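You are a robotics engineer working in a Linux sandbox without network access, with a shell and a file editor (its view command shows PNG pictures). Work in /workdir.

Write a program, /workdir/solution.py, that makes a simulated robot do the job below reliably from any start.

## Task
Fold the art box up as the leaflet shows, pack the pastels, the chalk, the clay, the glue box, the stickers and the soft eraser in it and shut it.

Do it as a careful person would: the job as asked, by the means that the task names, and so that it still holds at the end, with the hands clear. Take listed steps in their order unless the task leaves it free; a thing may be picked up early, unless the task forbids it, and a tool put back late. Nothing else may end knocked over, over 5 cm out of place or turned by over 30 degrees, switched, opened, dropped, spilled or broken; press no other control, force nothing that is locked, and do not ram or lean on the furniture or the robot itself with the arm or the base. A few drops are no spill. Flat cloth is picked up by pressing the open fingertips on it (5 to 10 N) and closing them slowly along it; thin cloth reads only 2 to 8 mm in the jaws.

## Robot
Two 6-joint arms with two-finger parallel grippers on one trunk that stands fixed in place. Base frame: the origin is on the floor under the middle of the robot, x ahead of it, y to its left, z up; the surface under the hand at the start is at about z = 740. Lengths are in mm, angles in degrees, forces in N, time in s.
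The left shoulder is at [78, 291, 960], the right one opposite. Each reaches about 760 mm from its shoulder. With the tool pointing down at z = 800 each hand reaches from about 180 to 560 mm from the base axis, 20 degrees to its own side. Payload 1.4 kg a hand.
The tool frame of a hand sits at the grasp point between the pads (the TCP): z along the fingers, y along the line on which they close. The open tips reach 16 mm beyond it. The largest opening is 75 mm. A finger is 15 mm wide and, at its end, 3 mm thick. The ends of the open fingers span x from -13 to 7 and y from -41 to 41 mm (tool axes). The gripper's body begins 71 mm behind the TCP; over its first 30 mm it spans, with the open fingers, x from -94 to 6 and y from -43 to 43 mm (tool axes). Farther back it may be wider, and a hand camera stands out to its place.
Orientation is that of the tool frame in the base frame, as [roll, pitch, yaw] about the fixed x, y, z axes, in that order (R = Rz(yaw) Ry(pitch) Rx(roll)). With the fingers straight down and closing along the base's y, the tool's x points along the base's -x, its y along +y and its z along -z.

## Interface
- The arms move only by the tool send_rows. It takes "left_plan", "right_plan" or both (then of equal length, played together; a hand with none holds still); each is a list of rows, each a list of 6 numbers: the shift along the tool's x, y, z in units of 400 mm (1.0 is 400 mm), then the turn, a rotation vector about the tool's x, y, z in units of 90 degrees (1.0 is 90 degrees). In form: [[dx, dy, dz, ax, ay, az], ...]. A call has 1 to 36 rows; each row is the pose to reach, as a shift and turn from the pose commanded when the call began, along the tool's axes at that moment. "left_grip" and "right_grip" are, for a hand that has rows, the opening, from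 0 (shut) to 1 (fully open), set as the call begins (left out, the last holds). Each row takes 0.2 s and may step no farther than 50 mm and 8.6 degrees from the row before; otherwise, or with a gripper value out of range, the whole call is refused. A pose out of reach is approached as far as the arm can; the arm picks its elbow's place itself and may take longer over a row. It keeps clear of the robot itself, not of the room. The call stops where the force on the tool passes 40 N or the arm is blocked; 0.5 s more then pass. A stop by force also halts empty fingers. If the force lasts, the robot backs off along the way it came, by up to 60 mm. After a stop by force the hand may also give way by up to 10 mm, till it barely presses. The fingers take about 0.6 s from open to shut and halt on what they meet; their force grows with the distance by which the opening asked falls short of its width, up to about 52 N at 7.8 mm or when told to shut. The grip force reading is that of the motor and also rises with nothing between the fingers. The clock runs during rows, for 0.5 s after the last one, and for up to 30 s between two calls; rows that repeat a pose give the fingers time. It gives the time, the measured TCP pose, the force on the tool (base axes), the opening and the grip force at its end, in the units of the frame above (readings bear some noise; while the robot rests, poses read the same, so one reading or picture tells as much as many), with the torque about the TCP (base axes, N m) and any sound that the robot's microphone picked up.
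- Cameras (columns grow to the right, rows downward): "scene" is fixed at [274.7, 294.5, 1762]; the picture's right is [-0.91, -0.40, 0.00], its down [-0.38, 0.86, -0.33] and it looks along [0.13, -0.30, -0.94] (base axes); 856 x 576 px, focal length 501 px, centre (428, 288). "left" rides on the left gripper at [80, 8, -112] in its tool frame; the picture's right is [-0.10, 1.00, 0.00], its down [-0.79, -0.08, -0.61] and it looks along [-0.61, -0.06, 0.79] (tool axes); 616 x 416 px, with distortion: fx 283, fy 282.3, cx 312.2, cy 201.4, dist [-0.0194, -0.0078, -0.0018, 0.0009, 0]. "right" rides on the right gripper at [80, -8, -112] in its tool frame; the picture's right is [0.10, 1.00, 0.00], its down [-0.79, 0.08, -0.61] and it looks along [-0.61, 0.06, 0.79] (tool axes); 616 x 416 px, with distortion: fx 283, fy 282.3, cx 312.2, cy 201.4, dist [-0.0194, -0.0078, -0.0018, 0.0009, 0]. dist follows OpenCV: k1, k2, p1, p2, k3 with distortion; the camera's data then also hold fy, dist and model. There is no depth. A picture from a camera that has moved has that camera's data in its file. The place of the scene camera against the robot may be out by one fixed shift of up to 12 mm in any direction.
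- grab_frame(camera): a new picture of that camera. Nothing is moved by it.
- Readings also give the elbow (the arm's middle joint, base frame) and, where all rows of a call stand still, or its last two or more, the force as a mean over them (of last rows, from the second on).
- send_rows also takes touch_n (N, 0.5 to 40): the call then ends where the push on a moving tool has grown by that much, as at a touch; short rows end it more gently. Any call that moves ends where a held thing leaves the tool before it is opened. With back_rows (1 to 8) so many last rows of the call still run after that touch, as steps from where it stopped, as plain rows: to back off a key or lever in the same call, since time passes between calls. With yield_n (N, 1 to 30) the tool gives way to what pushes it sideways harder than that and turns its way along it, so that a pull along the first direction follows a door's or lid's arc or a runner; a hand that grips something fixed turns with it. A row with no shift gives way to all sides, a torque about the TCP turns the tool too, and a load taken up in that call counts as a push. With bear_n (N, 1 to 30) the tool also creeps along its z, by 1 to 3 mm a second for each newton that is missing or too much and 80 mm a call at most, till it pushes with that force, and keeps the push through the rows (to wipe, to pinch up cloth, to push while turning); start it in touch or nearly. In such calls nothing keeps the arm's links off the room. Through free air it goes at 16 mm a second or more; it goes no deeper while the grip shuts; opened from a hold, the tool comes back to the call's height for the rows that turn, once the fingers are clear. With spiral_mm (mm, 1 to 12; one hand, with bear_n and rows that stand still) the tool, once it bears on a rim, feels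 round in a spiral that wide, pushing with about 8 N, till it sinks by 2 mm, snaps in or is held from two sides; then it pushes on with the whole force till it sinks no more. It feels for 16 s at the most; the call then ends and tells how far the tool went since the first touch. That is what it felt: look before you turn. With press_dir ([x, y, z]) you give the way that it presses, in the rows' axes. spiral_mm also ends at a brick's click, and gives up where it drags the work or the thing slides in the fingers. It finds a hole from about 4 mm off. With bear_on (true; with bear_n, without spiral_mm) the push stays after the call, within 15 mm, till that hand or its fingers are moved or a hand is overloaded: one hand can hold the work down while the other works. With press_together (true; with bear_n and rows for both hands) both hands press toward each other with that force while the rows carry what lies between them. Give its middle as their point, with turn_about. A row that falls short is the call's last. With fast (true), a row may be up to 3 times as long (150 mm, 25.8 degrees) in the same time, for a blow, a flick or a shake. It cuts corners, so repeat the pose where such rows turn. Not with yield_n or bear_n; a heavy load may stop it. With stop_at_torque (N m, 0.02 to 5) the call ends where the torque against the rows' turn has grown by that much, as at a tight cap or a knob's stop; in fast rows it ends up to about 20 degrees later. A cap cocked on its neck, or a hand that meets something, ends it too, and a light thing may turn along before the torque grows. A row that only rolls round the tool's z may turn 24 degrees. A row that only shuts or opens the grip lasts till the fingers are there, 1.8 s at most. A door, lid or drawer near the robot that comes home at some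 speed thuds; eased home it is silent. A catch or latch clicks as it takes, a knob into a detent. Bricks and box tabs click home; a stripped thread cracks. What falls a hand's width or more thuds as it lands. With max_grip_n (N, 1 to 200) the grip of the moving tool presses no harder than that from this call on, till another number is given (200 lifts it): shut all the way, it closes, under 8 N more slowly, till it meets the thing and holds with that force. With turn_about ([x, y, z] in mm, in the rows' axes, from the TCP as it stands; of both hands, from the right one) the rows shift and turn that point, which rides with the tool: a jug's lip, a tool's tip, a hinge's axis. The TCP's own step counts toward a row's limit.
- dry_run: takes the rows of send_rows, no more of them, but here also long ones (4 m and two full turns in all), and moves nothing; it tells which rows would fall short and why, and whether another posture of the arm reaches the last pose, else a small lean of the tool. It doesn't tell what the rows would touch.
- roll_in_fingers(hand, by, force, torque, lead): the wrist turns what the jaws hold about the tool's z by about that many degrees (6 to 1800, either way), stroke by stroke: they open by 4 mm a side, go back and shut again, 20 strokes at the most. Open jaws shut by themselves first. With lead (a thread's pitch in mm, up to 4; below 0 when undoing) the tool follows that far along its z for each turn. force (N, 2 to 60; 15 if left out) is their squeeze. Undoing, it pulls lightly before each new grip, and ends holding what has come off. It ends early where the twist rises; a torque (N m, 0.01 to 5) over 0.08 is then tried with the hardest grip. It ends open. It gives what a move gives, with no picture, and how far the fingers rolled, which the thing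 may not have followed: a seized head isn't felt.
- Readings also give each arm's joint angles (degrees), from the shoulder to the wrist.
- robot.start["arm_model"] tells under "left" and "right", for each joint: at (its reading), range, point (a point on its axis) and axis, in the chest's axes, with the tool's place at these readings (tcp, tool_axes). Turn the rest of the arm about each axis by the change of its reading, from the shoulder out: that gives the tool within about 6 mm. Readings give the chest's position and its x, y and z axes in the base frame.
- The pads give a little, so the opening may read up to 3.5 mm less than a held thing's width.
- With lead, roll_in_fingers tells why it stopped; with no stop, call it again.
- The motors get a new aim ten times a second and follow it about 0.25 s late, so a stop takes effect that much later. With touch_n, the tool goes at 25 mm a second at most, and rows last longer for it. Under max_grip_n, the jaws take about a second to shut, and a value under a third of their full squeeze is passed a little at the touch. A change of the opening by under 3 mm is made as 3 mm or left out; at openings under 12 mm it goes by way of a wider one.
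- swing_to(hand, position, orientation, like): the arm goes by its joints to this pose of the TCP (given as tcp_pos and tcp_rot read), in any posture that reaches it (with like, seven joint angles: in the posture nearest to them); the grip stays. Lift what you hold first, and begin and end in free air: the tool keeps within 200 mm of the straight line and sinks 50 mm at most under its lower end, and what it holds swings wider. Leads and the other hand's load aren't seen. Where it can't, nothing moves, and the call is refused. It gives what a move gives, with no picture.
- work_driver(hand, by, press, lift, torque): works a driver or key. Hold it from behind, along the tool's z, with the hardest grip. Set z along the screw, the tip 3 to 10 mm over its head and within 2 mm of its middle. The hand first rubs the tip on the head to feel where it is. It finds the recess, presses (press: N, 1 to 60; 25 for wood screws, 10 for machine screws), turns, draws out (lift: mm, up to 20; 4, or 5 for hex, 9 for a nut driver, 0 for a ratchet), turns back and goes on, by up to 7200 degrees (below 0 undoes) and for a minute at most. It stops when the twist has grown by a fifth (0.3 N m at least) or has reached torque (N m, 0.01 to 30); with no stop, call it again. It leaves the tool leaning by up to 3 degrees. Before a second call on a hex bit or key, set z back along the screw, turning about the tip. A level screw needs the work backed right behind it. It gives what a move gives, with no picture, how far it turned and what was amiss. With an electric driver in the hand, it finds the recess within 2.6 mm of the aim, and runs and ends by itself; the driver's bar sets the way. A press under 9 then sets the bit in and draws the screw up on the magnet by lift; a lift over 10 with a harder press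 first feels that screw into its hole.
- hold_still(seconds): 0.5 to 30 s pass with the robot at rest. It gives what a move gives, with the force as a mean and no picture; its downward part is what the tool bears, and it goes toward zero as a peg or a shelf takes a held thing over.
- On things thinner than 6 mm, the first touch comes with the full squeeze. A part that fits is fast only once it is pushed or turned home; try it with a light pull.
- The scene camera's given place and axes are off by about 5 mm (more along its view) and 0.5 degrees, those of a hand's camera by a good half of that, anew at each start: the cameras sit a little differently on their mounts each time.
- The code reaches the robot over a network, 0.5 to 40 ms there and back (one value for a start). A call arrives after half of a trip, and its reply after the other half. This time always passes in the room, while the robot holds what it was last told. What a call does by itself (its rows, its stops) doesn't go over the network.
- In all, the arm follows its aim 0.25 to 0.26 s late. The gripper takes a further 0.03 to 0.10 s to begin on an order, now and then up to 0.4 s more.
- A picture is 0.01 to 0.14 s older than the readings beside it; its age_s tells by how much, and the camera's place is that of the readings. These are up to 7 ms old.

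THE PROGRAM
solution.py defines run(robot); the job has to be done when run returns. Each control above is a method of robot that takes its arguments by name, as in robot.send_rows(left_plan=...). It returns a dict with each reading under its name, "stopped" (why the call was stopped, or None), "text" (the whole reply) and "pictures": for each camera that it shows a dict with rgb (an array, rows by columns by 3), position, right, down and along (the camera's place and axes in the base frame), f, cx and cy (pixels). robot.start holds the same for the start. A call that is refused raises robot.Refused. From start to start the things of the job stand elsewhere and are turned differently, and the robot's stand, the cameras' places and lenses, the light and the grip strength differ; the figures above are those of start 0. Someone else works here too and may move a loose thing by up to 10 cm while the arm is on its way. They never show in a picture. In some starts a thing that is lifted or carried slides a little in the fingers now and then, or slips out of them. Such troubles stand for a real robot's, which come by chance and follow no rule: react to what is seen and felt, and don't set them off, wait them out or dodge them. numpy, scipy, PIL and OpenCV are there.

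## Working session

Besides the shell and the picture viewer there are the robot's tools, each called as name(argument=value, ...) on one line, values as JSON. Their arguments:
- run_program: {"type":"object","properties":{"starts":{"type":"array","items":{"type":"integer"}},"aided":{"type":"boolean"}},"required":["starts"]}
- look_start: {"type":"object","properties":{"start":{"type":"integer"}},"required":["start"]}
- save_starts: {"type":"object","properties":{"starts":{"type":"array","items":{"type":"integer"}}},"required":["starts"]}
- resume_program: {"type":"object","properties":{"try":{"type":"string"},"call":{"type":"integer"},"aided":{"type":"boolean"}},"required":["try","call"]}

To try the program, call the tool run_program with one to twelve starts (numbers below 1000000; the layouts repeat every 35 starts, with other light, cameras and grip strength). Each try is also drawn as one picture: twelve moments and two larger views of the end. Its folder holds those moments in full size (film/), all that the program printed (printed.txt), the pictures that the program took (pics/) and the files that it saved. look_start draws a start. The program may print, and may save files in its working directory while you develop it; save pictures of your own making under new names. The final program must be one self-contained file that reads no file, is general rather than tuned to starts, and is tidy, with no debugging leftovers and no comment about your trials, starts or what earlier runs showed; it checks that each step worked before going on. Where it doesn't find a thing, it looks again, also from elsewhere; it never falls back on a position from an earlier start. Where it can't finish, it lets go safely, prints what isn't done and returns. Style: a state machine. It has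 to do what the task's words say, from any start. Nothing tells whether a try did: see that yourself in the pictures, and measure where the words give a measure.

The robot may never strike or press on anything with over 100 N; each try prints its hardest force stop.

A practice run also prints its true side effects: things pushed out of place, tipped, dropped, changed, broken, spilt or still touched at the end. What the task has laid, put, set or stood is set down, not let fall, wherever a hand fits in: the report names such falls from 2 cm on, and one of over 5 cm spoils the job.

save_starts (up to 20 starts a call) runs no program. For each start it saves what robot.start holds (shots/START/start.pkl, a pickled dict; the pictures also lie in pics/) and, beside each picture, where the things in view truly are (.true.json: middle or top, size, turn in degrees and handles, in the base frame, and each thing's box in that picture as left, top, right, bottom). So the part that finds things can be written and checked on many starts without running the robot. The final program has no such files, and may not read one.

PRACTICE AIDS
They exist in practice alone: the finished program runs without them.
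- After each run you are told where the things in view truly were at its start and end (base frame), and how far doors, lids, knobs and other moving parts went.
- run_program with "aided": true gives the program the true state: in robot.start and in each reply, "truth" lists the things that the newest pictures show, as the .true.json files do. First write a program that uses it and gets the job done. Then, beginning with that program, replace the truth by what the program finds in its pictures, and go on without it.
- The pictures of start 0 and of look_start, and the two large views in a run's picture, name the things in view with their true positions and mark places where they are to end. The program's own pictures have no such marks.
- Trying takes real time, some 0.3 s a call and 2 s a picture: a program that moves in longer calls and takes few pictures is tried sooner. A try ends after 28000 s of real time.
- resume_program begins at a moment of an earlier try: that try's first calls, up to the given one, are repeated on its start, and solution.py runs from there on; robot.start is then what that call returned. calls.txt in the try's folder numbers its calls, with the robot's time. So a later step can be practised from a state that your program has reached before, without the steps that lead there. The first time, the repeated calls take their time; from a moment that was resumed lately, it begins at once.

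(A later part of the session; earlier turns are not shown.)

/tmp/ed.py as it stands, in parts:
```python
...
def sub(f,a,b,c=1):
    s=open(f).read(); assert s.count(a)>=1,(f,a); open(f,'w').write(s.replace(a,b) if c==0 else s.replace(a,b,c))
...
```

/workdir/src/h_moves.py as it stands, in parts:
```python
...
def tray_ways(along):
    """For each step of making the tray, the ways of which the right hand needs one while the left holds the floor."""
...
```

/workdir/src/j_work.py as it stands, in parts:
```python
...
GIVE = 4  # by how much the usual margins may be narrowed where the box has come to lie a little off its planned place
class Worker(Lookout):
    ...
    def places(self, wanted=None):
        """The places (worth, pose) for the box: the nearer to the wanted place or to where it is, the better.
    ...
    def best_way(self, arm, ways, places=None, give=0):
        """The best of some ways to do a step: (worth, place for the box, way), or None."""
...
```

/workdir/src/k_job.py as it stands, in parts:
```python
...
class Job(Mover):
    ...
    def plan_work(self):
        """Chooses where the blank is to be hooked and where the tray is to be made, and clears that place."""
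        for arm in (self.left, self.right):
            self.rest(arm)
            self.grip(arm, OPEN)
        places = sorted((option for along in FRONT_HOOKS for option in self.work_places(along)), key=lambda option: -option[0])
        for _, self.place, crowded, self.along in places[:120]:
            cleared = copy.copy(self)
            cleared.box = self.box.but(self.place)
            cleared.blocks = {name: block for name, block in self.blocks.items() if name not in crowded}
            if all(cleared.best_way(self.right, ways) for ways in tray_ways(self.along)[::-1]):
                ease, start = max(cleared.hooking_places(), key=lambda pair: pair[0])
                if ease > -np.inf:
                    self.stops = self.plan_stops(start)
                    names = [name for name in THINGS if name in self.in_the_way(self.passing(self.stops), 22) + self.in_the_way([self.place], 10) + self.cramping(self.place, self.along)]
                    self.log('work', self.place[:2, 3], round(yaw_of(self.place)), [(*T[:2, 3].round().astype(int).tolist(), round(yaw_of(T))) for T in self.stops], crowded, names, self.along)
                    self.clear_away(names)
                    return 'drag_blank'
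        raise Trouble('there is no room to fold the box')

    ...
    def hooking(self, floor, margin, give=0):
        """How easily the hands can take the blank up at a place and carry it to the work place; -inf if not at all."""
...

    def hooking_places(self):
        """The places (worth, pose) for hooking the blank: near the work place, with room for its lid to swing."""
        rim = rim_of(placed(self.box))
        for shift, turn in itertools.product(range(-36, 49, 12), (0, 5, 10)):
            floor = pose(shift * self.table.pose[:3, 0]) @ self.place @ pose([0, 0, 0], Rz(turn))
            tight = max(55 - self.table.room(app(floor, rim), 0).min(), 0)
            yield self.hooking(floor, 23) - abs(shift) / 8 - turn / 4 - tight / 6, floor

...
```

```bash
cd /workdir; sed -n 262,290p src/k_job.py; cat dev/stress.py; cat dev/z1.py; ls -la /tmp/bad_*; cat dev/ed.py; nproc
```

```text
        self.box = flat.but(flat.floor @ about_far(30))
        self.rest(right)
        self.box = flat
        return 'carry_blank'

    def carry_blank(self):
        """Sets the blank down in its place and folds the near side over."""
        left, ends = self.left, (self.box.floor, self.place @ pose([-9, 0, 0]))
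        path = carry_path(*ends)
        self.go({left: path[0]})
        self.go({left: path[1:5] + [up(path[5], 20)]}, turn=5)
        self.go({left: path[5]}, stride=4, wait=1)
        self.rep('landed', left)
        path = carry_path(*ends, np.clip(left.pose[2, 3] - path[5][2, 3] - 4, 0, 15))
        self.go({left: path[6:9]}, wait=1)
        self.go({left: path[9:-1]}, wait=1)
        self.grip(left, 30, 4)
        self.box = self.box.but(self.place, near=60, far=18)
        self.go({left: path[-1]})
        self.approach(left, FLOOR_PRESS, OPEN)
        self.inspect(self.right, 2.5 * ON_TABLE, near=(30, 90), far=(0, 40))
        return 'raise_sides' if self.creased() else 'drag_blank'

    def hold_tray(self):
        """Holds the floor down, after putting aside any thing that has been moved into the way."""
        names = list(self.strays.intersection(self.cramping(self.place, self.along) + self.in_the_way([self.place], 10)))
        self.strays = frozenset()
        if names:
            self.free_hands()
"""stress.py stop seeds [layouts]: mock runs in which the box lands off its place as it does in the simulator"""
from mk2 import *
import harness2,multiprocessing,io
import lib; lib.print=lambda *a:None
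class Noisy(MockJob):
    def jog(s,mean,sd):
        d=np.array(mean)+s.rng.normal(0,1,3)*sd; F=s.box.floor
        s.box=s.box.but(pose([*F[:2,3]+d[:2],TABLE+CARD/2+s.rng.normal(0.4,.4)],Rz(yaw_of(F)+d[2])))
    def drag_box(s,floors,poses,force):
        a=s.box.floor; super().drag_box(floors,poses,force); b=s.box.floor; g=gap(a,b)
        far=max(g[0],g[1]*4.9); part=np.clip(1.22-s.rng.uniform(6,12)/max(far,1),0.3,s.rng.uniform(.9,1.1))
        s.box=s.box.but(blend(a,b,part)); s.jog((0,0,0),np.array([1,1,.25])*min(.5+far/30,4))
    def carry_blank(s):
        r=super().carry_blank(); s.jog((-1.5,0,0),(2.5,2,.7)); s.box=s.box.but(near=57); return r
    def raise_sides(s):
        r=super().raise_sides()
        if r=='raise_sides': s.jog((-2.3,0,0),(1,.7,.2))
        return r
    def fold(s,arm,panel,ways,dwell=0):
        super().fold(arm,panel,ways,dwell)
        if 'ear' in panel:
            end=(s.box.angles[panel]-16)*2; s.box=s.box.but(**{panel:86 if end>135 else end/2+1}); s.jog((-.5,0,0),(.6,.6,.2)); log('end',round(end))
    def present(s,place):
        super().present(place); s.jog((0,0,0),(4,4,1.5))
def one(a):
    n,seed=a
    harness2.LOG[0]=io.StringIO(); j=Noisy.__new__(Noisy); j.__dict__.update(pickle.load(open(f'/tmp/fake/{n}.pkl','rb'))); j.robot=Count(Mock(),0); j.visits=Counter(); j.draws=Counter(); j.working='survey'; state='plan_work'; t=time.process_time()
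    j.rng=np.random.default_rng(n*100+seed)
    for arm in (j.left,j.right):
        arm.kin=Kinematics(arm.side,j.rng.normal(0,1,11)*[.2,.25,.25,2,1.4,2,.5,1,.6,.1,.15]); arm.q=arm.kin.inverse(arm.goal)[0]; arm.reported=arm.plain.forward(arm.q)
    bad=''
    try:
        while state and state!=sys.argv[1]:
            j.visits[state]+=1; j.working=state; log(f'[{state}]')
            if j.visits[state]>STATES[state].patience: bad='PATIENCE '+state; break
            state=getattr(j,state)()
    except Trouble as e: bad=f'FAIL {state}: {e}'
    except Exception: bad='CRASH '+traceback.format_exc()[-500:]
    L=[l.strip() for l in harness2.LOG[0].getvalue().split('\n') if l and not l.startswith('  ') and not l.startswith('CARRY')]
    if bad: pickle.dump(dict(d={k:v for k,v in j.__dict__.items() if k not in('robot','views','see')},state=state),open(f'/tmp/bad_{n}_{seed}.pkl','wb'))
    return f'{n}/{seed} ({time.process_time()-t:.0f}s) {bad or "ok"} drags {j.visits["drag_blank"]} ears {j.visits["front_ears"]} '+(' '.join(L) if bad else ' '.join(l for l in L if l.startswith(('work','end'))))
if __name__=='__main__':
    s0,s1=map(int,sys.argv[2].split('-'))
    with multiprocessing.Pool(2) as p:
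        for r in p.imap(one,[(n,s) for s in range(s0,s1) for n in [int(a) for a in sys.argv[3:]] or range(35)]): print(r,flush=True)
from mk2 import *
import harness2,io
def load(f):
    ck=pickle.load(open(f,'rb')); j=MockJob.__new__(MockJob); j.__dict__.update(ck['d']); j.robot=Count(Mock(),0); j.mock=True; harness2.LOG[0]=io.StringIO(); return j
if __name__=='__main__':
  for s in (3083,3086):
    fs=sorted(glob.glob(f'/workdir/runs/112_start{s}/k2_front_ears_*.pkl'),key=lambda f:float(f.split('_')[-1][:-4]))
    j=load(fs[2]); print(s,fs[2],j.box.floor[:2,3],yaw_of(j.box.floor),j.box.angles['near_front_ear'],j.pressing,'room_for',j.room_for(j.box,True), 'trunk',TRUNK.room(rim_of(j.box)[::4],0).min(),'table',j.table.room(rim_of(j.box)[::4],0).min())
    for shift in (0,7,14,21,28):
        spot=pose([shift,0,0])@j.box.floor
        out=[]
        for way in ear_ways(j.box,'near_front_ear',(146,140)):
            q,sl=j.right.solve(spot@poses_of(way.path))
            if sl.min()>0:
                room=min(j.room(j.right,qq,o,b.but(spot@b.floor),None,PANELS) for b,qq,o in zip(way.states,q,way.openings))
                out.append((round(way.worth,1),round(sl.min(),1),round(room,1)))
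        print('  shift',shift,'free',[round(j.room_for(j.box.but(blend(j.box.floor,spot,p)),True)) for p in (1,.7,.35)],out)
-rw-r--r-- 1 agent agent 4508447 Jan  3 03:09 /tmp/bad_7_1.pkl
-rw-r--r-- 1 agent agent 4508446 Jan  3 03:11 /tmp/bad_7_2.pkl
import re,os
os.chdir('/workdir')
def sub(f,a,b,c=1):
    s=open(f).read(); assert s.count(a)>=1,(f,a); open(f,'w').write(s.replace(a,b) if c==0 else s.replace(a,b,c))
def between(f,a,b,new):
    s=open(f).read(); i=s.index(a); k=s.index(b,i) if b else len(s); open(f,'w').write(s[:i]+new+s[k:])
A,B,C,D,ET,EW,F,H,I,W,K=['src/'+n+'.py' for n in 'a_math b_arm c_box d_view e_track e_where f_body h_moves i_survey j_work k_job'.split()]
2
```

```bash
cd /workdir/dev; sh save.sh; cat > e23.py <<'EOF'
from ed import *
sub(K,"""        for _, self.place, crowded, self.along in places[:120]:
""","""        for give, (_, self.place, crowded, self.along) in itertools.product((0, GIVE), places[:120]):
""")
sub(K,"""            if all(cleared.best_way(self.right, ways) for ways in tray_ways(self.along)[::-1]):
                ease, start = max(cleared.hooking_places(), key=lambda pair: pair[0])""","""            if all(cleared.best_way(self.right, ways, give=give) for ways in tray_ways(self.along)[::-1]):
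                ease, start = max(cleared.hooking_places(give), key=lambda pair: pair[0])""")
sub(K,"    def hooking_places(self):","    def hooking_places(self, give):")
sub(K,"yield self.hooking(floor, 23) - abs(shift)","yield self.hooking(floor, 23, give) - abs(shift)")
EOF
python3 e23.py; cd /workdir/dev; cat mk2.py; timeout 550 python3 stress.py back_ears 1-3 7
```

```text
"""mk2.py stop [from] [run]: offline reach check from a checkpoint, then write the dev stub"""
import sys,os,glob,pickle,traceback
from harness2 import *
import shots
class Mock:
    Refused=Exception
    def __init__(s): s.start={}; s.t=0; s.w={}
    def swing_to(s,**k): return dict(stopped=None,text='',time_s=s.t)
    def hold_still(s,seconds): s.t+=seconds; return dict(stopped=None,text="",time_s=s.t)
    def send_rows(s,**k):
        r=dict(stopped=None,text='heard: click')
        for n in ('left','right'):
            if n+'_grip' in k: s.w[n]=max(k[n+'_grip']*75,2 if k.get('max_grip_n')!=GRIP_FORCE else 0)
        s.t+=.2*len(k.get('left_plan') or k['right_plan'])+.5; r['time_s']=s.t; return r
class MockJob(DevJob):
    def check_lid(s): return None
    def note(s,r):
        if 'left_tcp_pos' in r: return super().note(r)
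        for a in (s.left,s.right): a.q=a.kin.inverse(a.goal)[0]; a.reported=a.plain.forward(a.q); a.opening=s.robot.r.w.get(a.name,a.opening)
        if getattr(s,'working','')=='lock_front': s.right.opening=9
        s.t=r['time_s']; s.heard+='click'; return r
    def plan_move(s,*a):
        r=super().plan_move(*a); s.width=r and r[1].width; return r
    def grip(s,arm,o,*a,**k):
        super().grip(arm,o,*a,**k)
        if k.get('max_grip_n')==GRIP_FORCE: arm.opening=s.robot.r.w[arm.name]=s.width
        elif o==0 and k: arm.opening=s.robot.r.w[arm.name]=9
def brief(f='log.txt'): return ''.join(l for l in open(f) if not l.startswith('  ') or any(k in l for k in ('CLOSE','route')))
if __name__=='__main__':
    stop=sys.argv[1] if len(sys.argv)>1 and sys.argv[1]!='-' else None
    open('/workdir/solution.py','w').write(f"import sys; sys.path.insert(0,'/workdir/dev')\nfrom harness2 import *\ndef run(robot): launch(robot,{stop!r})\n")
    if len(sys.argv)>2:
        m=Mock(); os.makedirs('/tmp/mock',exist_ok=True); os.chdir('/tmp/mock')
        f=max(glob.glob(f'/workdir/runs/{sys.argv[3] if len(sys.argv)>3 else "*"}/k2_{sys.argv[2]}_*.pkl'),key=os.path.getmtime); ck=pickle.load(open(f,'rb')); os.utime(f)
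        print('resume',f.split('/')[3],'call',ck['n']); m.start['time_s']=m.t=ck['d']['t']
        try: launch(m,stop,MockJob); print(brief(),'mock ok')
        except Exception: print(open('log.txt').read()[-1500:])
7/1 (12s) FAIL hook_side: a pose is out of reach of the left arm drags 6 ears 0 [plan_work] work [ 385. -178.] 0 [(288, -291, -33), (368, -161, 0)] {'clay'} [] 0 [drag_blank] drag 8 2 [ 312. -308.] -44 [drag_blank] drag 9 2 [ 288. -291.] -33 [drag_blank] drag 8 2 [ 356. -180.] -5 [drag_blank] drag 9 2 [ 368. -161.] 0 [drag_blank] drag 9 2 [ 368. -161.] 0 [drag_blank] [hook_side] plan -8
7/2 (13s) FAIL hook_side: a pose is out of reach of the left arm drags 8 ears 0 [plan_work] work [ 385. -178.] 0 [(288, -291, -33), (368, -161, 0)] {'clay'} [] 0 [drag_blank] drag 8 2 [ 312. -308.] -44 [drag_blank] drag 9 2 [ 288. -291.] -33 [drag_blank] drag 8 2 [ 355. -182.] -5 [drag_blank] drag 9 2 [ 368. -161.] 0 [drag_blank] drag 9 2 [ 368. -161.] 0 [drag_blank] drag 9 2 [ 368. -161.] 0 [drag_blank] drag 9 2 [ 368. -161.] 0 [drag_blank] [hook_side] plan -8
```

```bash
cd /workdir; cat src/h_moves.py
```

```text
# ---------------------------------------------------------------- the hands' paths, in the box's frame

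FRONT_GRIP = aim(DOWN, [-1, 0, 0])
FRONT_HOLD = tip_at([0, -83.2, 18], FRONT_GRIP)
REST = {'left': pose([330, 300, 960], FRONT_GRIP), 'right': pose([330, -300, 960], FRONT_GRIP)}


def placed(box):
    """The same box in its own frame."""
    return box.but(np.eye(4))


# One way to do something: at each step of its path the box's state, the jaws' opening and the other hand's pose.
Way = namedtuple('Way', 'worth states path openings partner', defaults=[None])


def poses_of(path):
    return np.array([step.pose for step in path])


def hand_down(heading=0, pitch=0, roll=0, spin=0):
    """Fingers down with the camera looking along heading; pitch tips them ahead and roll to the left."""
    return Rz(heading) @ Ry(-pitch) @ Rx(roll) @ Rz(spin) @ FRONT_GRIP


def press_path(x, y, R, force):
    """The fingertips come down on the card and hold it on the table."""
    T = tip_at([x, y, CARD / 2], R)
    return [Step(up(T, 40)), Step(up(T, 8)), Step(T), Step(T, (0, 0, -force))]


HOOK_OPENING = 40
# lift of the card, lean, roll and heading of the hand, push along the card and across it, advance under the card
HOOK_SIDE = ((4, 8, -4, 8, 4.5, 0.5, 0), (4, 8, 25, 8, 4.5, 0.5, 0), (7, 18, 25, -3, 4.5, 0.7, 0),
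             (15, 22, 25, -3, 4, 1, 3), (22, 35, 28, 0, 2, 1.5, 10), (25, 42, 28, 0, 0, 1.5, 28))
HOOK_FRONT = ((7, 8, -4, 8, 7, 1.5, 0), (7, 8, 25, 8, 7, 1.5, 0), (11, 18, 25, -3, 7, 2, 0), (22, 25, 20, -3, 5, 3, 5),
              (40, 30, 10, 0, 2, 3, 14), (65, 20, 0, 0, 0, 3, 18), (92, 0, 0, 0, 0, 3, 20))


def hook_path(edge, reach, stages):
    """One fingertip comes down beside an edge that lies on the table, bears on it, lifts it and slips under it.

    The frame edge lies on the table with x into the card, which turns about a crease that is reach away.
    """
    corner = (-7.3, -HOOK_OPENING / 2, TIP[2])

    def at(lift, lean, roll, heading, push, across, advance, height=0):
        R = Rz(heading) @ Ry(-lean) @ Rx(-roll) @ aim(DOWN, [0, 1, 0])
        radius = reach - advance
        T = tip_at([reach - radius * cos(lift), 0, radius * sin(lift) + height], R, corner)
        return Step(T, Ry(lift) @ [push, 0, across], corner).moved(edge)

    flat = (0, 8, -4, 8)
    return [at(*flat, 0, 0, -10, 35), at(*flat, 0, 0, -8, 10), at(*flat, 0, 0, -8), at(*flat, 0, -3, -8),
            at(*flat, 0, -3, 0), at(*flat, stages[0][4], -3, 0)] + [at(*stage) for stage in stages]


def front_hook_path(along):
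    return hook_path(pose([along, -196.6, -CARD / 2], Rz(90)), 110, HOOK_FRONT)


SIDE_EDGE = pose([-154.3, 15, -CARD / 2])
SIDE_HOOK = hook_path(SIDE_EDGE, 255.8, HOOK_SIDE)
SIDE_GRIP = pinch(24, -15, -28, -1)
CENTRING = pose([0, -18, 0])  # takes the middle of the jaws to the card that the hooking finger carries


def about_far(angle):
    """The motion that turns the blank up about the far side's crease."""
    return about([101.5, 0, 0], Ry(angle))


def turned_up(grip, angle):
    """The hand that holds the near side, with the blank turned up farther by an angle; the hand turns less."""
    return tip_at(app(about_far(angle) @ grip, TIP), Ry(angle / 3) @ grip[:3, :3])


@functools.cache
def far_press_ways():
    """The right hand's ways to hold the far side down while the left turns the blank up."""
    states = [Box(about_far(angle), {'far': angle}) for angle in (0, 0, 25, 47)]
    hook = [SIDE_HOOK[0].pose, SIDE_HOOK[7].pose, SIDE_HOOK[-1].pose, turned_up(SIDE_HOOK[-1].pose @ CENTRING, 27)]
    return [Way(-pitch / 6 - abs(spin) / 30, states, press_path(126, -65, hand_down(heading, pitch, 0, spin), 18), [0] * 4, hook)
            for pitch, heading, spin in itertools.product((30, 38, 46, 54), (85, 65, 45, 25), range(-75, 76, 25))]


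def carry_path(start, end, slip=0):
    """The hand drags the blank between two places by its near side and folds that; its grip may be off by slip."""
    stages = [(0, 75, 45), (0.25, 79, 41), (0.5, 83, 37), (0.75, 87, 33), (1, 90, 30), (1, 90, -2)]
    stages += [(1, angle, -3) for angle in (100, 110, 118)] + [(1, angle, -1) for angle in (105, 90, 72)]
    path = [up(Box(blend(start, end, part), {'near': angle})['near'] @ pose([slip, 0, 0]) @ SIDE_GRIP, height)
            for part, angle, height in stages]
    return path + [path[-1] @ pose([0, 0, -50])]


def side_push_paths(box, side):
    """One finger raises a side by its edge, then pushes it far over so that it springs back upright."""
    box, out = placed(box), 1 if side == 'far' else -1
    start, opening = box.angles[side], 40

    def turned(angle):
        return (box.but(**{side: angle})[side] @ pinch(0, 0, -28 * out, -out))[:3, :3]

    finger = opening / 2 * np.sign(turned(90)[0, 1] * out)

    def by_edge(angle, turn, height, clear=0, force=0):
        R, edge = turned(turn), app(box.but(**{side: angle})[side], [52.8, -20 * out, 0])
        point = (-3, finger, TIP[2] + (edge[2] + CARD / 2 - height) / R[2, 2])
        return Step(tip_at(edge + [clear * out, 0, 0], R, point), (-force * sin(turn) * out, 0, force * cos(turn)), point)

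    def by_face(angle, force=0, u=42, n=-CARD / 2):
        face, point = box.but(**{side: angle})[side], (5, finger, TIP[2])
        return Step(tip_at(app(face, [u, -15 * out, n]), turned(90), point), face[:3, 2] * force, point)

    if start < 40:
        begin = by_edge(start, 80, 6, 10)
        way = [Step(up(begin.pose, 70)), begin, by_edge(start, 80, 5, 0, 2), by_edge(35, 80, 10, 0, 6),
               by_edge(50, 80, 17, 0, 8), by_edge(70, 85, 24, 0, 7), by_edge(88, 90, 32, 0, 6), by_face(100, 6, 34),
               by_face(112, 6, 34), by_face(95, 2, 34), by_edge(75, 90, 34), by_edge(58, 90, 34, 6)]
        start = 58
    else:
        begin = by_edge(start, 90, 34, 12)
        way = [Step(up(begin.pose, 45)), begin]
    way += [by_edge(min(start, 80), 90, 36), by_edge(80, 90, 42, 0, 1.5)]
    way += [by_face(*stage) for stage in ((92, 2.5), (105, 4), (120, 5.5), (135, 6.5), (145, 11), (155, 17), (165, 21))]
    back = [by_face(*stage) for stage in ((150, 8), (135, 3), (120, 2), (105, 1), (92, 0))]
    return way, back + [by_face(84, n=-5), Step(up(by_face(84, n=-8).pose, 45))]


def roll_paths(box):
    """The inner finger rolls the inner wall over the ears; each path comes with the opening of the jaws.

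    A wall that has sprung back half rolled is too limp to stand up by that, so the outer finger holds it upright.
    """
    box = placed(box)

    def inner(front, roll, lean, opening, force=0, shift=(0, 0, 0)):
        wall, point = box.but(front=front, top=roll / 2, inner=roll / 2)['inner'], (-3, opening / 2 + 1.5, TIP[2])
        return Step(tip_at(app(wall, [40, 0, -3]) + shift, Rx(lean) @ FRONT_GRIP, point), wall[:3, 2] * force, point)

    def outer(front, height, lean, opening, force=0, shift=(0, 0, 0)):
        wall, point = box.but(front=front)['front'], (-3, -opening / 2, TIP[2])
        return Step(tip_at(app(wall, [height, 0, -CARD / 2]) + shift, Rx(lean) @ FRONT_GRIP, point), wall[:3, 2] * force, point)

    start, rolled = box.angles['front'], max(box.angles['top'] + box.angles['inner'], 0)
    raising = [(front, force) for front, force in ((60, 1.5), (75, 2), (90, 3)) if front > start]
    if rolled > 80:
        way = [outer(start, 42, 30, 60, shift=shift) for shift in ((0, -18, 65), (0, -16, 2), (0, 0, 0))]
        way += [outer(front, 42, 30, 60, force) for front, force in raising]
        return [(way, 60)] + [([outer(90, height, 0, w, 3)], w) for height, w in ((38, 42), (28, 35), (21, 28))]
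    leans = {15: 30, 30: 28, 45: 26, 60: 22, 75: 18, 90: 14, 105: 8}
    shifts = (0, -32, 40 + rolled / 4), (0, -30 + rolled / 8, -4 + rolled / 4), (0, 0, 0)
    way = [inner(start, rolled, 30, 60, shift=shift) for shift in shifts]
    way += [inner(front, rolled, 30, 60, force) for front, force in raising]
    way += [inner(90, roll, lean, 60, 7) for roll, lean in leans.items() if roll > rolled]
    return [(way, 60)] + [([inner(90, roll, lean, w, 7)], w) for roll, lean, w in ((120, 0, 56), (135, -8, 50), (150, -14, 42))]


def clamp_step(depth, lean=0, force=0, y=-83.2):
    """The jaws that deep over the doubled front wall, leaning about its top."""
    point = (0, 0, TIP[2] - depth)
    return Step(tip_at([0, y, 53], Rx(lean) @ FRONT_GRIP, point), (0, 0, -force), point)


FOLD_OPENING, FOLD_ENTRY = 44, 45
FLAP_GRIPS = [pinch(32, v, slant, camera) for v, slant in ((-50, -40), (0, -20), (0, 0), (0, 20), (50, 40)) for camera in (1, -1)]


def course(box, farthest, rest, floor=None):
    """The states of the box on its way to the farthest angles, and on to those at which it is let go."""
    def toward(first, angles, part):
        return first.but(**{name: first.angles[name] * (1 - part) + angle * part for name, angle in angles.items()})

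    states = [toward(box, farthest, part) for part in np.linspace(0, 1, 13)]
    if floor is not None:
        states = [state.but(blend(box.floor, floor, min(k / 6, 1))) for k, state in enumerate(states)]
    return states + [toward(states[-1], rest, part) for part in np.linspace(0, 1, 6)[1:]]


def let_go_at(farthest):
    """Where to let go of a crease: a little before the angle to which it springs back."""
    return farthest / 2 + 16


def tilted(floor, angle):
    """The floor, turned up about its front edge."""
    return floor @ about([0, -88, -CARD / 2], Rx(angle))


def fold_way(panel, grip, worth, states):
    """The hand slips over a panel and follows it through the states."""
    path, clear = [box[panel] @ grip for box in states], pose([0, 0, -FOLD_ENTRY])
    return Way(worth, states[:1] + states + states[-1:], steps([path[0] @ clear] + path + [path[-1] @ clear]),
               [FOLD_OPENING] * 2 + [3] * (len(states) - 1) + [25])


def ear_ways(box, ear, ends=(146, 140, 100, 85, 70)):
    """The ways to twist an ear in: all at once, or part of the way if it then springs back less far than it stands."""
    box, upward = placed(box), np.sign(box[ear][2, 1])
    now = box.angles[ear]
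    return [fold_way(ear, pinch(43, 7 * upward, slant * upward, camera), (end - 146) / 2 - lead / 4,
                     course(box.but(**{ear: now + lead}), {ear: end}, {ear: let_go_at(end)}))
            for slant in (78, 90, 105) for camera in (1, -1) for lead in (0, 10) for end in ends if end > 135 or end / 2 > now + 5]


FLOOR_PRESS = press_path(0, 78, aim([0.2, -0.7, -1], [0, 1, 0]), 20)


def sweep_way(box, ear, lean, camera):
    """One finger sweeps an ear round into the box, and the jaws press it flat on its side wall."""
    box = placed(box)
    side, end = np.sign(box[ear][:2, 3])
    R = aim([0, -sin(lean) * end, -cos(lean)], [0, camera * end, 0])
    start = min(box.angles[ear], 20)
    stages = [(start, 24, 62)] + [(angle, 11, 62) for angle in np.linspace(start, 135, 9)]
    path = []
    for angle, clear, opening in stages:
        frame, point = box.but(**{ear: angle})[ear], (-7, np.sign(-side * R[0, 1]) * (opening / 2 + 5), TIP[2] - 18)
        push = 0.5 + max(angle, 0) / 150 if clear < 20 else 0
        path.append(Step(tip_at([*app(frame, [35, 0, -clear])[:2], 46], R, point), frame[:3, 2] * push, point))
    shut = tip_at([side * 100, end * 47, 28], R)
    angles, _, openings = zip(stages[0], *stages, (178, 0, 0), (90, 0, 40))
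    return Way(lean * camera / 30, [box.but(**{ear: angle}) for angle in angles],
               [Step(up(path[0].pose, 55))] + path + [Step(shut), Step(up(shut, 60))], openings)


def sweep_ways(box, ear):
    return [sweep_way(box, ear, lean, camera) for lean in (0, 15, 30) for camera in (1, -1)]


# the back wall's and the lid's angles, the fingertips' distance from the lid's crease and face, their lean and push
LID_RAISING = ((45, 0, 142, 11, 60, 0.3), (60, 4, 135, 5, 60, 0.5), (70, 8, 110, 4, 58, 0.8), (80, 10, 85, 4, 56, 1),
               (90, 12, 70, 4, 55, 1.5))
LID_LOWERING = ((90, 22, 75, 4, 55, 1.8), (90, 35, 85, 4, 52, 1.9), (90, 50, 100, 4, 46, 1.9), (90, 63, 112, 3, 40, 1.9))
LID_TUCKING = ((90, 70, 116, 3, 35, 5), (90, 78, 118, 3, 35, 8))
HORN_OPENING, HORN_LEANS = 21, (44, 20)


def lid_step(box, heading, back, lid, along, clear, lean, force):
    """The shut fingers push on the lid's outer face."""
    face = placed(box).but(back=back, lid=lid)['lid']
    return Step(tip_at(app(face, [along, 0, -clear]), Rz(heading) @ Rx(-lean) @ FRONT_GRIP), face[:3, 2] * force)


def horn_step(lean, depth=8, push=0, press=0):
    """The leaning jaws straddle the front wall: one finger stops the box, and the other is a shoehorn for the flap."""
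    point = (0, HORN_OPENING / 2, TIP[2] - depth)
    return Step(tip_at([0, -78.4, 54.5], Rx(lean) @ FRONT_GRIP, point), (0, push, -press), point)


def closing_ways(box):
    """The left hand's ways to push the lid shut, with what the right hand does meanwhile."""
    ways, box = [], placed(box)
    stages = [(box.angles['back'], 0, 145, 22, 60, 0), *LID_RAISING, *LID_LOWERING, *LID_TUCKING, (90, 90, 118, 2, 35, 0)]
    states = [box.but(back=back, lid=lid) for back, lid, *_ in stages[:1] + stages]
    far, steep = (horn_step(lean).pose for lean in HORN_LEANS)
    partner = [FRONT_HOLD] * (2 + len(LID_RAISING)) + [far] * len(LID_LOWERING) + [steep] * len(LID_TUCKING) + [far @ pose([0, 0, -35])]
    for heading in (0, -15, 15, -30, 30):
        path = [lid_step(box, heading, *stage) for stage in stages]
        ways.append(Way(-abs(heading) / 4, states, [Step(path[0].pose @ pose([0, 0, -45]))] + path, [0] * len(states), partner))
    return ways


FRONT_HOOKS = (0, 30, 60)


@functools.cache
def tray_ways(along):
    """For each step of making the tray, the ways of which the right hand needs one while the left holds the floor."""
    flat = Box(np.eye(4))
    tray = flat.but(near=89, far=89, front=44)
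    paths = [sum(side_push_paths(flat.but(far=20), 'far'), []), sum(side_push_paths(flat.but(near=62), 'near'), []),
             sum([path for path, _ in roll_paths(tray)], []) + [clamp_step(29, -13), clamp_step(36)], front_hook_path(along)]
    choices = [[Way(0, [flat] * len(path), path, [HOOK_OPENING] * len(path))] for path in paths]
    for ear in ('far_front_ear', 'near_front_ear'):
        choices += [ear_ways(tray.but(front=0, **{ear: now}), ear, [end]) for now, end in ((-38, 70), (45, 140))]
    return [[way._replace(partner=[FLOOR_PRESS[-1].pose] * len(way.path)) for way in ways] for ways in choices]


@functools.cache
def low_sweep(along):
    """The balls (x, y, z, radius) of the right hand that pass low over the table as it makes the tray."""
    hand = Kinematics('right').hand(HOOK_OPENING)
    swept = np.vstack([np.c_[app(T, hand[:, :3]), hand[:, 3]] for ways in tray_ways(along)[:4] for T in poses_of(ways[0].path)])
    return swept[swept[:, 2] - swept[:, 3] < 30]


Grasp = namedtuple('Grasp', 'worth pose held width')  # the hand in the thing's frame as it comes, and as it holds it


def grasps(size):
    """The ways to grip a lying thing from above."""
    found = []
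    for turn, pitch, roll in itertools.product((0, 90, 180, 270), (0, -12, 12, -24, 24, -34, 34, -43, 43), (0, -7, 7, -14, 14)):
        width = size[1 - turn // 90 % 2]
        if width < 62 and width * abs(sin(roll)) < size[2] - 7:
            point = 0, 0, 3 + 7 * abs(sin(pitch)) + width / 2 * abs(sin(roll)) - size[2] / 2
            worth = -abs(pitch) / 5 - abs(roll) / 2 - (width - size[1]) / 8
            found.append(Grasp(worth, tip_at(point, hand_down(turn, pitch, roll)), tip_at(point, hand_down(turn, pitch)), width))
    return found


# How the fingers may stand on something: their lean away from the shoulder, the hand's spin and the lean's bearing.
# At a great lean only the fingers' flat side grips.
STANCES = [(pitch, 0, 0) for pitch in (0, -15, 18, 32)] + list(itertools.product([41], (0, 90, -90), [0]))
ALL_STANCES = [(pitch, spin, turn) for pitch in (-50, -42, -30, -15, 0, 18, 32, 42, 50, 60) for spin in (0, 20, -20, 50, -50, 70, -70, 90, -90)
               for turn in (0, 15, -15, 30, -30, 45, -45, 60, -60) if abs(pitch) < 45 or abs(spin) == 90]


def stretch(arm, points):
    """How much nearer to an arm's shoulder or farther from it points lie than is best for it."""
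    return np.abs(np.linalg.norm((points - arm.kin.base)[..., :2], axis=-1) - 420)


def pokes(arm, points, pitch, spin, turn):
    """The shut fingers on each of some points, in one stance; they touch with their lower edge."""
    headings = [bearing(point - arm.kin.base) + turn for point in points]
    return np.array([tip_at(point + Rz(heading) @ [6 * sin(pitch), 0, 4 * abs(sin(pitch))], hand_down(heading, pitch, 0, spin))
                     for point, heading in zip(points, headings)])


def handle_on(block, way):
    """Where to press on a thing to draw it along a way without tipping it, and by how much that may be missed."""
    lead = 0.9 * block.size[2] * unit(way) @ block.pose[:3, :2]  # how far ahead of the fingers it bears on the table
    return -lead / 2, (block.size[:2] - np.abs(lead)) / 2


def pull_along(poses, force):
    return force * (DOWN + 0.4 * unit(app(poses[-1], TIP) - app(poses[0], TIP) + 1e-6))


def drag_path(poses, force):
    """The fingers come down on something, press on it and draw it along."""
    pull = pull_along(poses, force)
    return steps([up(poses[0], 40), up(poses[0], 8), Step(poses[0], force * DOWN)] + [Step(T, pull) for T in poses[1:]])
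```

```bash
cd /workdir; cat src/f_body.py src/b_arm.py
```

```text
# ---------------------------------------------------------------- moving the arms

class Trouble(Exception):
    """A step cannot be done as things stand."""


class NoWay(Trouble):
    """An arm cannot get where it should; it has run into nothing."""


class Step(namedtuple('Step', 'pose force point', defaults=((0, 0, 0), TIP))):
    """A pose of the tool, and the force with which a point of the tool is to push there."""

    def moved(self, T):
        return Step(T @ self.pose, T[:3, :3] @ np.asarray(self.force, float), self.point)


def steps(path, T=np.eye(4)):
    """A pose, a step or a list of them as a list of steps, moved by T."""
    path = path if isinstance(path, list) else [path]
    return [(step if isinstance(step, Step) else Step(step)).moved(T) for step in path]


class Arm:
    """An arm's readings, and its kinematics both as read (plain) and as calibrated (kin)."""
    adrift = True  # whether the commanded pose is known only roughly
    holding = False  # whether the jaws are shut on something
    load = None  # the thing that it carries

    def __init__(self, side, mirror=1):
        self.side, self.mirror = side, mirror
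        self.plain, self.kin = Kinematics(side), Kinematics(side, 0 * ARM_DOUBT)
        self.name = side if mirror == 1 else {'left': 'right', 'right': 'left'}[side]
        self.camera = Camera(self.name, self)
        self.command = self.goal = None

    def read(self, reply):
        self.q = np.array(reply[self.name + '_joint angles'], float)[JOINTS]
        turn = Rotation.from_euler('xyz', reply[self.name + '_tcp_rot'], degrees=True).as_matrix()
        self.reported = self.reflect(pose(reply[self.name + '_tcp_pos'], turn))
        self.force = np.multiply(reply[self.name + '_wrist_force'], [1, self.mirror, 1])
        self.opening = reply[self.name + '_grip_width']
        if self.command is None:
            self.command = self.goal = self.reported

    def reflect(self, T):
        """Turns a pose as the robot has it into the one that the program has, or back."""
        return T * np.outer([1, self.mirror, 1, 1], [1, self.mirror, 1, 1])

    @property
    def pose(self):
        """Where the tool really is."""
        return self.kin.forward(self.q) @ inv(self.plain.forward(self.q)) @ self.reported

    def solve(self, poses):
        return self.kin.inverse(poses)

    def trunk_room(self, q):
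        centres, radii = self.kin.balls(q, self.opening)
        return clear_of_trunk(centres[..., :-1, :], radii[:-1]).min(-1)

    def posture(self, T):
        """The joint angles for a pose that the arm is about to go to."""
        q, slack = self.solve(T)
        if slack < -2 or self.trunk_room(q) < min(self.trunk_room(self.q) - 1, 0):
            raise NoWay(f'a pose is out of reach of the {self.name} arm')
        return q

    def pushing(self, q, force, point=TIP):
        """The joint angles to command: beyond the wanted ones by as much as the soft joints give under a force."""
        T, points, axes = self.kin.chain(q)
        levers = (T[..., :3, :3] @ np.asarray(point, float) + T[..., :3, 3])[..., None, :] - points
        torques = np.cross(axes, levers / 1000) @ np.asarray(force, float)
        return q + np.degrees(torques / STIFFNESS) + torques * FLEX

    def command_for(self, step):
        return self.plain.forward(self.pushing(self.posture(step.pose), step.force, step.point))


class Body:
    """Both arms, and what they have to keep clear of.

    With mirror = -1 the program sees the robot and the room with left and right swapped.
    """

    def __init__(self, robot):
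        self.robot, self.reply = robot, robot.start
        self.reset(1)

    def reset(self, mirror):
        self.left, self.right, self.scene = Arm('left', mirror), Arm('right', mirror), Camera('scene')
        self.mirror, self.box, self.blocks, self.heard = mirror, None, {}, ''
        self.note(self.reply)

    def note(self, reply):
        self.reply = {name: value for name, value in reply.items() if name != 'pictures'}
        for arm in (self.left, self.right):
            arm.read(reply)
        self.heard += ' '.join(line for line in reply.get('text', '').split('\n') if line.startswith('heard'))
        return reply

    def other(self, arm):
        return self.right if arm is self.left else self.left

    def see(self, camera):
        balls = [arm.kin.balls(arm.q, arm.opening) for arm in (self.left, self.right)]
        picture = self.robot.grab_frame(camera=camera.name)['pictures'][camera.name]
        return View(camera, picture if self.mirror == 1 else reflected(picture), [np.concatenate(part) for part in zip(*balls)])

    def anchor(self, arm, command=None):
        """Commands a pose outright, so that rows count from a known one. The pose must be in free air."""
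        command = arm.command if command is None else command
        T = arm.reflect(command)
        turn = Rotation.from_matrix(T[:3, :3]).as_euler('xyz', degrees=True)
        self.note(self.robot.swing_to(hand=arm.name, position=T[:3, 3].tolist(), orientation=turn.tolist()))
        arm.command, arm.adrift = command, False

    def room(self, arm, q, opening, box=None, other=None, touching=(), skip=()):
        """The least room round the arm in each posture.

        The fingers may meet the panels in touching, and with the floor the table; what is in skip does not count.
        """
        centres, radii = arm.kin.balls(q, opening)
        hand = slice(FINGER_BALLS, len(radii) - 12)
        own = np.linalg.norm(centres[..., hand, None, :] - centres[..., None, -3:, :], axis=-1) - radii[hand, None] - radii[-3:] - 5
        centres, radii = centres[..., :-1, :], radii[:-1]
        if arm.load is not None:
            T = arm.kin.forward(q) @ arm.load.pose
            length, width, height = arm.load.size
            spots = np.array([(x * (length - height) / 2, y * (width - height) / 2, 0)
                              for x in (-1, -0.33, 0.33, 1) for y in (-1, 1)])
            held = spots @ np.swapaxes(T[..., :3, :3], -1, -2) + T[..., None, :3, 3]
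            centres, radii = np.concatenate([centres, held], -2), np.r_[radii, np.full(len(spots), height * 0.6)]
        room = clear_of_trunk(centres, radii + 12)
        if 'partner' not in skip:
            partner = self.other(arm)
            others, other_radii = partner.kin.balls(partner.q if other is None else other, partner.opening)
            squares = (centres ** 2).sum(-1)[..., None] + (others ** 2).sum(-1) - 2 * centres @ others.T
            room = np.minimum(room, (np.sqrt(np.maximum(squares, 0)) - 1.25 * other_radii).min(-1) - 1.25 * radii - 4)
        for name, block in self.blocks.items():
            if name not in skip:
                room = np.minimum(room, block.room(centres, radii))
        if (box or self.box) is not None:
            room = np.minimum(room, (box or self.box).room(centres, radii, skip, touching))
        height = (centres[..., 2] - radii - TABLE)[..., FINGER_BALLS * ('floor' in touching):]
        return np.min([room.min(-1), height.min(-1), own.min((-1, -2))], 0)

    def margin(self, arm, poses, opening, box=None, other=None, touching=PANELS, skip=()):
        """For each pose the least of the joints' slack and the room round the arm; below 0 it will not do."""
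        q, margin = arm.solve(np.asarray(poses))
        reached = margin > 0
        if reached.any():
            room = self.room(arm, q[reached], np.broadcast_to(opening, margin.shape)[reached], box, other, touching, skip)
            margin[reached] = np.minimum(margin[reached], room)
        return margin

    def route(self, arm, goal, opening, skip=0):
        """Postures that lead to the goal through free air, and how well they keep clear; skip rules out the first."""
        first, last = arm.plain.inverse(arm.command)[0], arm.posture(goal)
        levers = np.array([8, 8, 6, 4, 3.5, 2.5])  # about how many mm the hand moves for a degree of each joint
        ends = self.room(arm, np.array([first, last]), opening)
        random, count = np.random.default_rng(skip), 160
        spread = np.linspace(0.2, 1, count)[:, None]

        def raised(q, level):
            moves = random.uniform([0, 0, -60], [130, 80, 130], (count, 3)) * spread ** 0.5
            moves[:5] = np.outer(level, [1, 0, 0])
            T = arm.kin.forward(q)
            inward = unit((arm.kin.base - T[:3, 3]) * [1, 1, 0])
            lifted, slack = arm.solve(np.array([up(pose(max(pull, 0) * inward) @ T @ pose([0, 0, -back]), height) for height, back, pull in moves]))
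            return np.where(slack[:, None] > 0, lifted, q)

        starts, stops = raised(first, np.arange(5) * 40), raised(last, np.arange(5) * 40)
        middles = (starts + stops) / 2
        middles[5:] += (spread * random.normal([-4, -5, 0, 0, 0, 0], [18, 14, 18, 20, 20, 20], (count, 6)))[5:]
        routes = np.stack(np.broadcast_arrays(first, starts, np.clip(middles, *(LIMITS + [3, -3]).T), stops, last), 1)
        costs = np.linalg.norm(np.diff(routes, axis=1) * levers, axis=-1).sum(1)
        if arm.load is not None:  # what slips out is to fall a short way, and onto the table
            points = arm.kin.forward(routes)[..., :3, 3]
            costs += 4 * points[..., 2].max(1) + 4 * np.maximum(70 - self.blocks['table'].depth(points), 0).max(1)
        best = None
        for stops in routes[np.argsort(costs)[skip:]]:
            way = np.vstack([np.linspace(a, b, int(np.linalg.norm((a - b) * levers) / 25) + 2)[1:]
                             for a, b in zip(stops, stops[1:]) if np.abs(a - b).max() > 0.01] or [last])
            wanted = np.minimum(ends[0] + 0.1 * np.linalg.norm((way - first) * levers, axis=1),
                                ends[1] + 0.1 * np.linalg.norm((way - last) * levers, axis=1))
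            spare = (self.room(arm, way, opening) - np.minimum(wanted - 3, 20)).min()
            if best is None or spare > best[1]:
                best = way, spare
            if spare >= 0:
                break
        return best

    def travel(self, arm, goal, opening=None):
        """Goes to a pose through free air."""
        for skip in (0, 10, 30):
            way, spare = self.route(arm, goal, max(arm.opening, opening or 0), skip)
            if spare < -22:
                raise NoWay(f'there is no free way for the {arm.name} arm')
            arm.goal, commands = goal, list(arm.plain.forward(way[(len(way) - 1) % 2::2]))
            try:
                self.play({arm: commands}, {} if opening is None else {arm: opening}, 49 if arm.load is None else 26, 8.4)
            except NoWay:
                continue
            if arm.adrift or (gap(arm.command, arm.reported) > [20, 8]).any():
                self.anchor(arm)
            return
        raise NoWay(f'the {arm.name} arm does not get where it should')

    def go(self, paths, openings=(), **options):
        """Moves one arm or both along straight lines through their steps."""
        paths = {arm: steps(path) for arm, path in paths.items()}
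        commands = {arm: [arm.command_for(step) for step in path] for arm, path in paths.items()}
        for arm, path in paths.items():
            arm.goal = path[-1].pose
        self.play(commands, dict(openings), **options)

    def grip(self, arm, opening, wait=3, **options):
        self.play({arm: [arm.command]}, {arm: opening}, wait=wait, **options)

    def play(self, commands, openings, stride=25, turn=8, wait=0, **options):
        """Sends the commanded poses as rows; wait rows more repeat the last."""
        rows = {arm: [arm.command] for arm in commands}
        for k in range(max(map(len, commands.values()))):
            legs = {arm: (rows[arm][-1], path[min(k, len(path) - 1)]) for arm, path in commands.items()}
            count = max(1, math.ceil(max((gap(*leg) / [stride, turn]).max() for leg in legs.values())))
            for arm, leg in legs.items():
                rows[arm] += [blend(*leg, (i + 1) / count) for i in range(count)]
        rows = {arm: path[1:] + path[-1:] * wait for arm, path in rows.items()}
        while any(rows.values()):
            call, done = dict(options), 36
            for arm, path in rows.items():
                shifts = [arm.reflect(inv(arm.command) @ row) for row in path[:done]]
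                call[arm.name + '_plan'] = [np.r_[T[:3, 3] / 400, logr(T[:3, :3]) / (np.pi / 2)].tolist() for T in shifts]
                if arm in openings:
                    call[arm.name + '_grip'] = float(np.clip(openings[arm] / OPEN, 0, 1))
                arm.holding = openings.get(arm, 0) == 0 and (arm.holding or openings.get(arm) == 0) and arm.opening > 0.7
            reply = self.note(self.robot.send_rows(**call))
            stop = reply['stopped'] or ''
            short = re.search(r'out of reach.*\(row (\d+):.*short by ([\d.]+) mm and ([\d.]+)', reply['text'])
            for arm, path in rows.items():
                if stop:
                    arm.command = arm.reported
                elif short:
                    before, row = ([arm.command] + path)[:int(short[1]) + 1][-2:]
                    arm.command = blend(row, before, min((np.float32(short.groups()[1:]) / (gap(before, row) + 1)).max(), 1))
                else:
                    arm.command = path[:done][-1]
                arm.adrift |= bool(stop or short)
            if 'left the tool' in stop and not any(arm.holding and arm.name in stop for arm in rows):
                done = int(re.search(r'row (\d+)', stop + ' row 1')[1])  # the fingers only lost touch with something
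                return self.play({arm: path[min(done, len(path) - 1):] for arm, path in rows.items()}, openings, stride, turn, **options)
            if stop or short:
                raise Trouble(f'an arm was {stop}') if stop else NoWay('a move fell short')
            rows = {arm: path[done:] for arm, path in rows.items()}


# ---------------------------------------------------------------- the arms

JOINTS = [0, 1, 3, 4, 5, 6]  # where the six joints stand among the seven readings
LIMITS = np.array([[-148, 173], [-88, 118], [2, 175], [-88, 88], [2, 178], [-118, 118.0]])
STIFFNESS = np.array([80, 80, 80, 10, 10, 10.0])  # N m per radian
FLEX = np.array([0.06, 0.06, 0.06, 0.6, 0.6, 0.6])  # degrees per N m that the readings do not show
HOME, LEAN = np.array([10, 25, 90, 65, 90, 10.0]), -0.7
SHOULDER, UPPER_ARM, FOREARM, WRIST_LINK, FOREARM_BEND = 20.0, 264.0, 252.2, 74.1, 13.76
WRIST = np.array([-44.1, 0, -166.2])  # the wrist's centre in the tool frame
TIP = np.array([0, 0, 14.0])  # the fingertips in the tool frame
TRUNK = Block(pose([22.5, 0, 857.5]), (265, 910, 65))  # the slab that carries both arms
FINGER_BALLS, CAMERA_BALL = 28, 40
OPEN = 75  # the jaws' widest opening


def tip_at(point, R, offset=TIP):
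    """The tool pose that puts a point of the tool at a point in the room."""
    return pose(np.asarray(point, float) - R @ np.asarray(offset, float), R)


def slack_of(q):
    """The joints' least distance from a limit."""
    return np.minimum(q - LIMITS[:, 0], LIMITS[:, 1] - q).min(-1)


def clear_of_trunk(centres, radii):
    """The room between the trunk and the balls that fill an arm; the robot wants more of it for the camera."""
    return TRUNK.room(centres, radii + 16 * (np.arange(len(radii)) == CAMERA_BALL))


def sag(q):
    """By how much the arm's weight bends each joint beyond its reading."""
    _, q2, q3, q4, q5, _ = np.moveaxis(q, -1, 0)
    wrist = sin(q2 + q3 + q4) * (1.02 + 0.45 * sin(q5))
    elbow = wrist + 4.94 * sin(q2 + q3 - FOREARM_BEND)
    torques = 0 * q2, elbow + 8.41 * sin(q2), elbow, wrist, -0.45 * cos(q2 + q3 + q4) * cos(q5), 0 * q2
    return np.stack(torques, -1) * FLEX


class Kinematics:
    """One arm in closed form. Every method also takes stacks of postures or poses.

    Without errors it is the arm as its readings have it. The errors are six offsets of the joints, how far the tool
    then lies from its reading in the posture HOME, and how the whole arm leans about x and y.
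    """

    def __init__(self, side, errors=None):
        self.side, self.sign, self.errors = side, 1 if side == 'right' else -1, errors
        self.base, self.stand = np.array([60, -300.0 * self.sign, 960]), np.eye(4)
        if errors is not None:
            read, bent = Kinematics(side).forward(HOME)[:3, 3], self.forward(HOME)[:3, 3]
            self.stand = pose(read + errors[6:9], Rx(errors[9]) @ Ry(errors[10] + LEAN)) @ pose(-bent)

    def bend(self, q):
        """What the joints' true angles have over their readings."""
        return 0 if self.errors is None else self.errors[:6] + sag(q) - sag(HOME)

    def chain(self, q):
        """The tool's pose, a point on each joint's axis and the axes."""
        q1, q2, q3, q4, q5, q6 = np.moveaxis((q + self.bend(q))[..., None], -2, 0)
        upward = np.zeros_like(q1) + [0, 0, 1.0]
        out = cos(q1) * [1, 0, 0] + self.sign * sin(q1) * [0, 1, 0]
        across = np.cross(upward, out)

        def way(pitch):
            return out * sin(pitch) + upward * cos(pitch)

        shoulder = self.base + SHOULDER * out
        elbow = shoulder + UPPER_ARM * way(q2)
        forearm = elbow + FOREARM * way(q2 + q3 - FOREARM_BEND)
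        link, swivel = way(q2 + q3 + q4), way(q2 + q3 + q4 + 90)
        wrist = forearm + WRIST_LINK * link
        z = link * sin(q5) + self.sign * across * cos(q5)
        x = swivel * cos(q6) + self.sign * np.cross(z, swivel) * sin(q6)
        T = np.zeros(z.shape[:-1] + (4, 4))
        T[..., :3, :3] = np.stack([x, np.cross(z, x), z], -1)
        T[..., :3, 3] = wrist - T[..., :3, :3] @ WRIST
        T[..., 3, 3] = 1
        points = np.stack([self.base + 0 * out, shoulder, elbow, forearm, wrist, wrist], -2)
        axes = np.stack([self.sign * upward, across, across, across, self.sign * swivel, self.sign * z], -2)
        return self.stand @ T, app(self.stand, points), axes @ self.stand[:3, :3].T

    def forward(self, q):
        return self.chain(q)[0]

    def inverse(self, T):
        """The joint angles for a tool pose and their least distance from a limit; below 0 it is out of reach."""
        T = inv(self.stand) @ T
        wx, wy, wz = np.moveaxis(T[..., :3, :3] @ WRIST + T[..., :3, 3] - self.base, -1, 0)
        q1 = np.arctan2(wy, wx)
        c, s = np.cos(q1), np.sin(q1)
        (x0, x1, x2), (z0, z1, z2) = [(c * T[..., 0, k] + s * T[..., 1, k], c * T[..., 1, k] - s * T[..., 0, k],
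                                       T[..., 2, k]) for k in (0, 2)]
        pitch = np.arctan2(z0, z2) % (2 * np.pi)
        cp, sp = np.cos(pitch), np.sin(pitch)
        reach, height = np.hypot(wx, wy) - SHOULDER - WRIST_LINK * sp, wz - WRIST_LINK * cp
        span = np.hypot(reach, height)
        bend = np.arccos(np.clip((span ** 2 - UPPER_ARM ** 2 - FOREARM ** 2) / (2 * UPPER_ARM * FOREARM), -1, 1))
        q2 = np.arctan2(reach, height) - np.arctan2(FOREARM * np.sin(bend), UPPER_ARM + FOREARM * np.cos(bend))
        q3 = bend + math.radians(FOREARM_BEND)
        q5 = np.arccos(np.clip(self.sign * z1, -1, 1))
        q6 = np.arctan2(self.sign * (x1 * (z2 * cp + z0 * sp) - z1 * (x0 * sp + x2 * cp)), x0 * cp - x2 * sp)
        q = np.degrees(np.stack([self.sign * q1, q2, q3, pitch - q2 - q3, q5, q6], -1))
        q = q - self.bend(q)
        return q, np.minimum(slack_of(q), (UPPER_ARM + FOREARM - 4 - span) / 2)

    def hand(self, opening):
        """Balls (x, y, z, radius) that fill the hand, in the tool frame; the fingers come first."""
        layers = ((10, (-5, 3), 3), (0, (-13, 1), 4.5), (-15, (-24, -12, 0), 6.5),
                  (-32, (-36, -19, -3), 10), (-50, (-50, -29, -8), 14), (-61, (-80,), 11))
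        balls = [(x, side * (opening / 2 + r), z, r) for side in (-1, 1) for z, xs, r in layers for x in xs]
        balls += [(x, y, -84, 20) for x in (-76, -44, -12) for y in (-26, 0, 26)]
        balls += [(-44, 0, z, 36) for z in (-125, -160, -185)]
        balls += [(x, -self.sign * y, z, r) for x, y, z, r in ((80, 8, -112, 19), (45, 5, -118, 9), (15, 2, -124, 9))]
        return np.array(balls, float)

    def balls(self, q, opening):
        """The centres of the balls that fill the hand and the arm, and their radii; the last one is the shoulder."""
        T, points, axes = self.chain(q)
        hand = self.hand(0)
        spread = np.multiply.outer(opening, (np.arange(len(hand)) < FINGER_BALLS)[:, None] * np.sign(hand[:, :3]) * [0, 0.5, 0])
        _, _, elbow, forearm, wrist, _ = np.moveaxis(points, -2, 0)
        shoulder, back = points[..., 1, :], -self.sign * axes[..., 4, :]
        over = unit(np.cross(forearm - elbow, axes[..., 2, :]))
        links = [(forearm + (elbow - forearm) * part + over * rise, r) for part, rise, r in
                 ((0, 0, 42), (0.2, 12, 36), (0.4, 24, 36), (0.6, 36, 38), (0.8, 48, 42), (1, 20, 55))]
        links += [(wrist + back * 55, 38), (forearm + back * 45, 34)]
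        links += [(elbow + (shoulder - elbow) * part, 46) for part in (0.3, 0.55, 0.8)] + [(points[..., 0, :], 62)]
        centres = (hand[:, :3] + spread) @ np.swapaxes(T[..., :3, :3], -1, -2) + T[..., None, :3, 3]
        centres = np.concatenate([centres, np.stack([p for p, _ in links], -2)], -2)
        return centres, np.r_[hand[:, 3], [r for _, r in links]]
```

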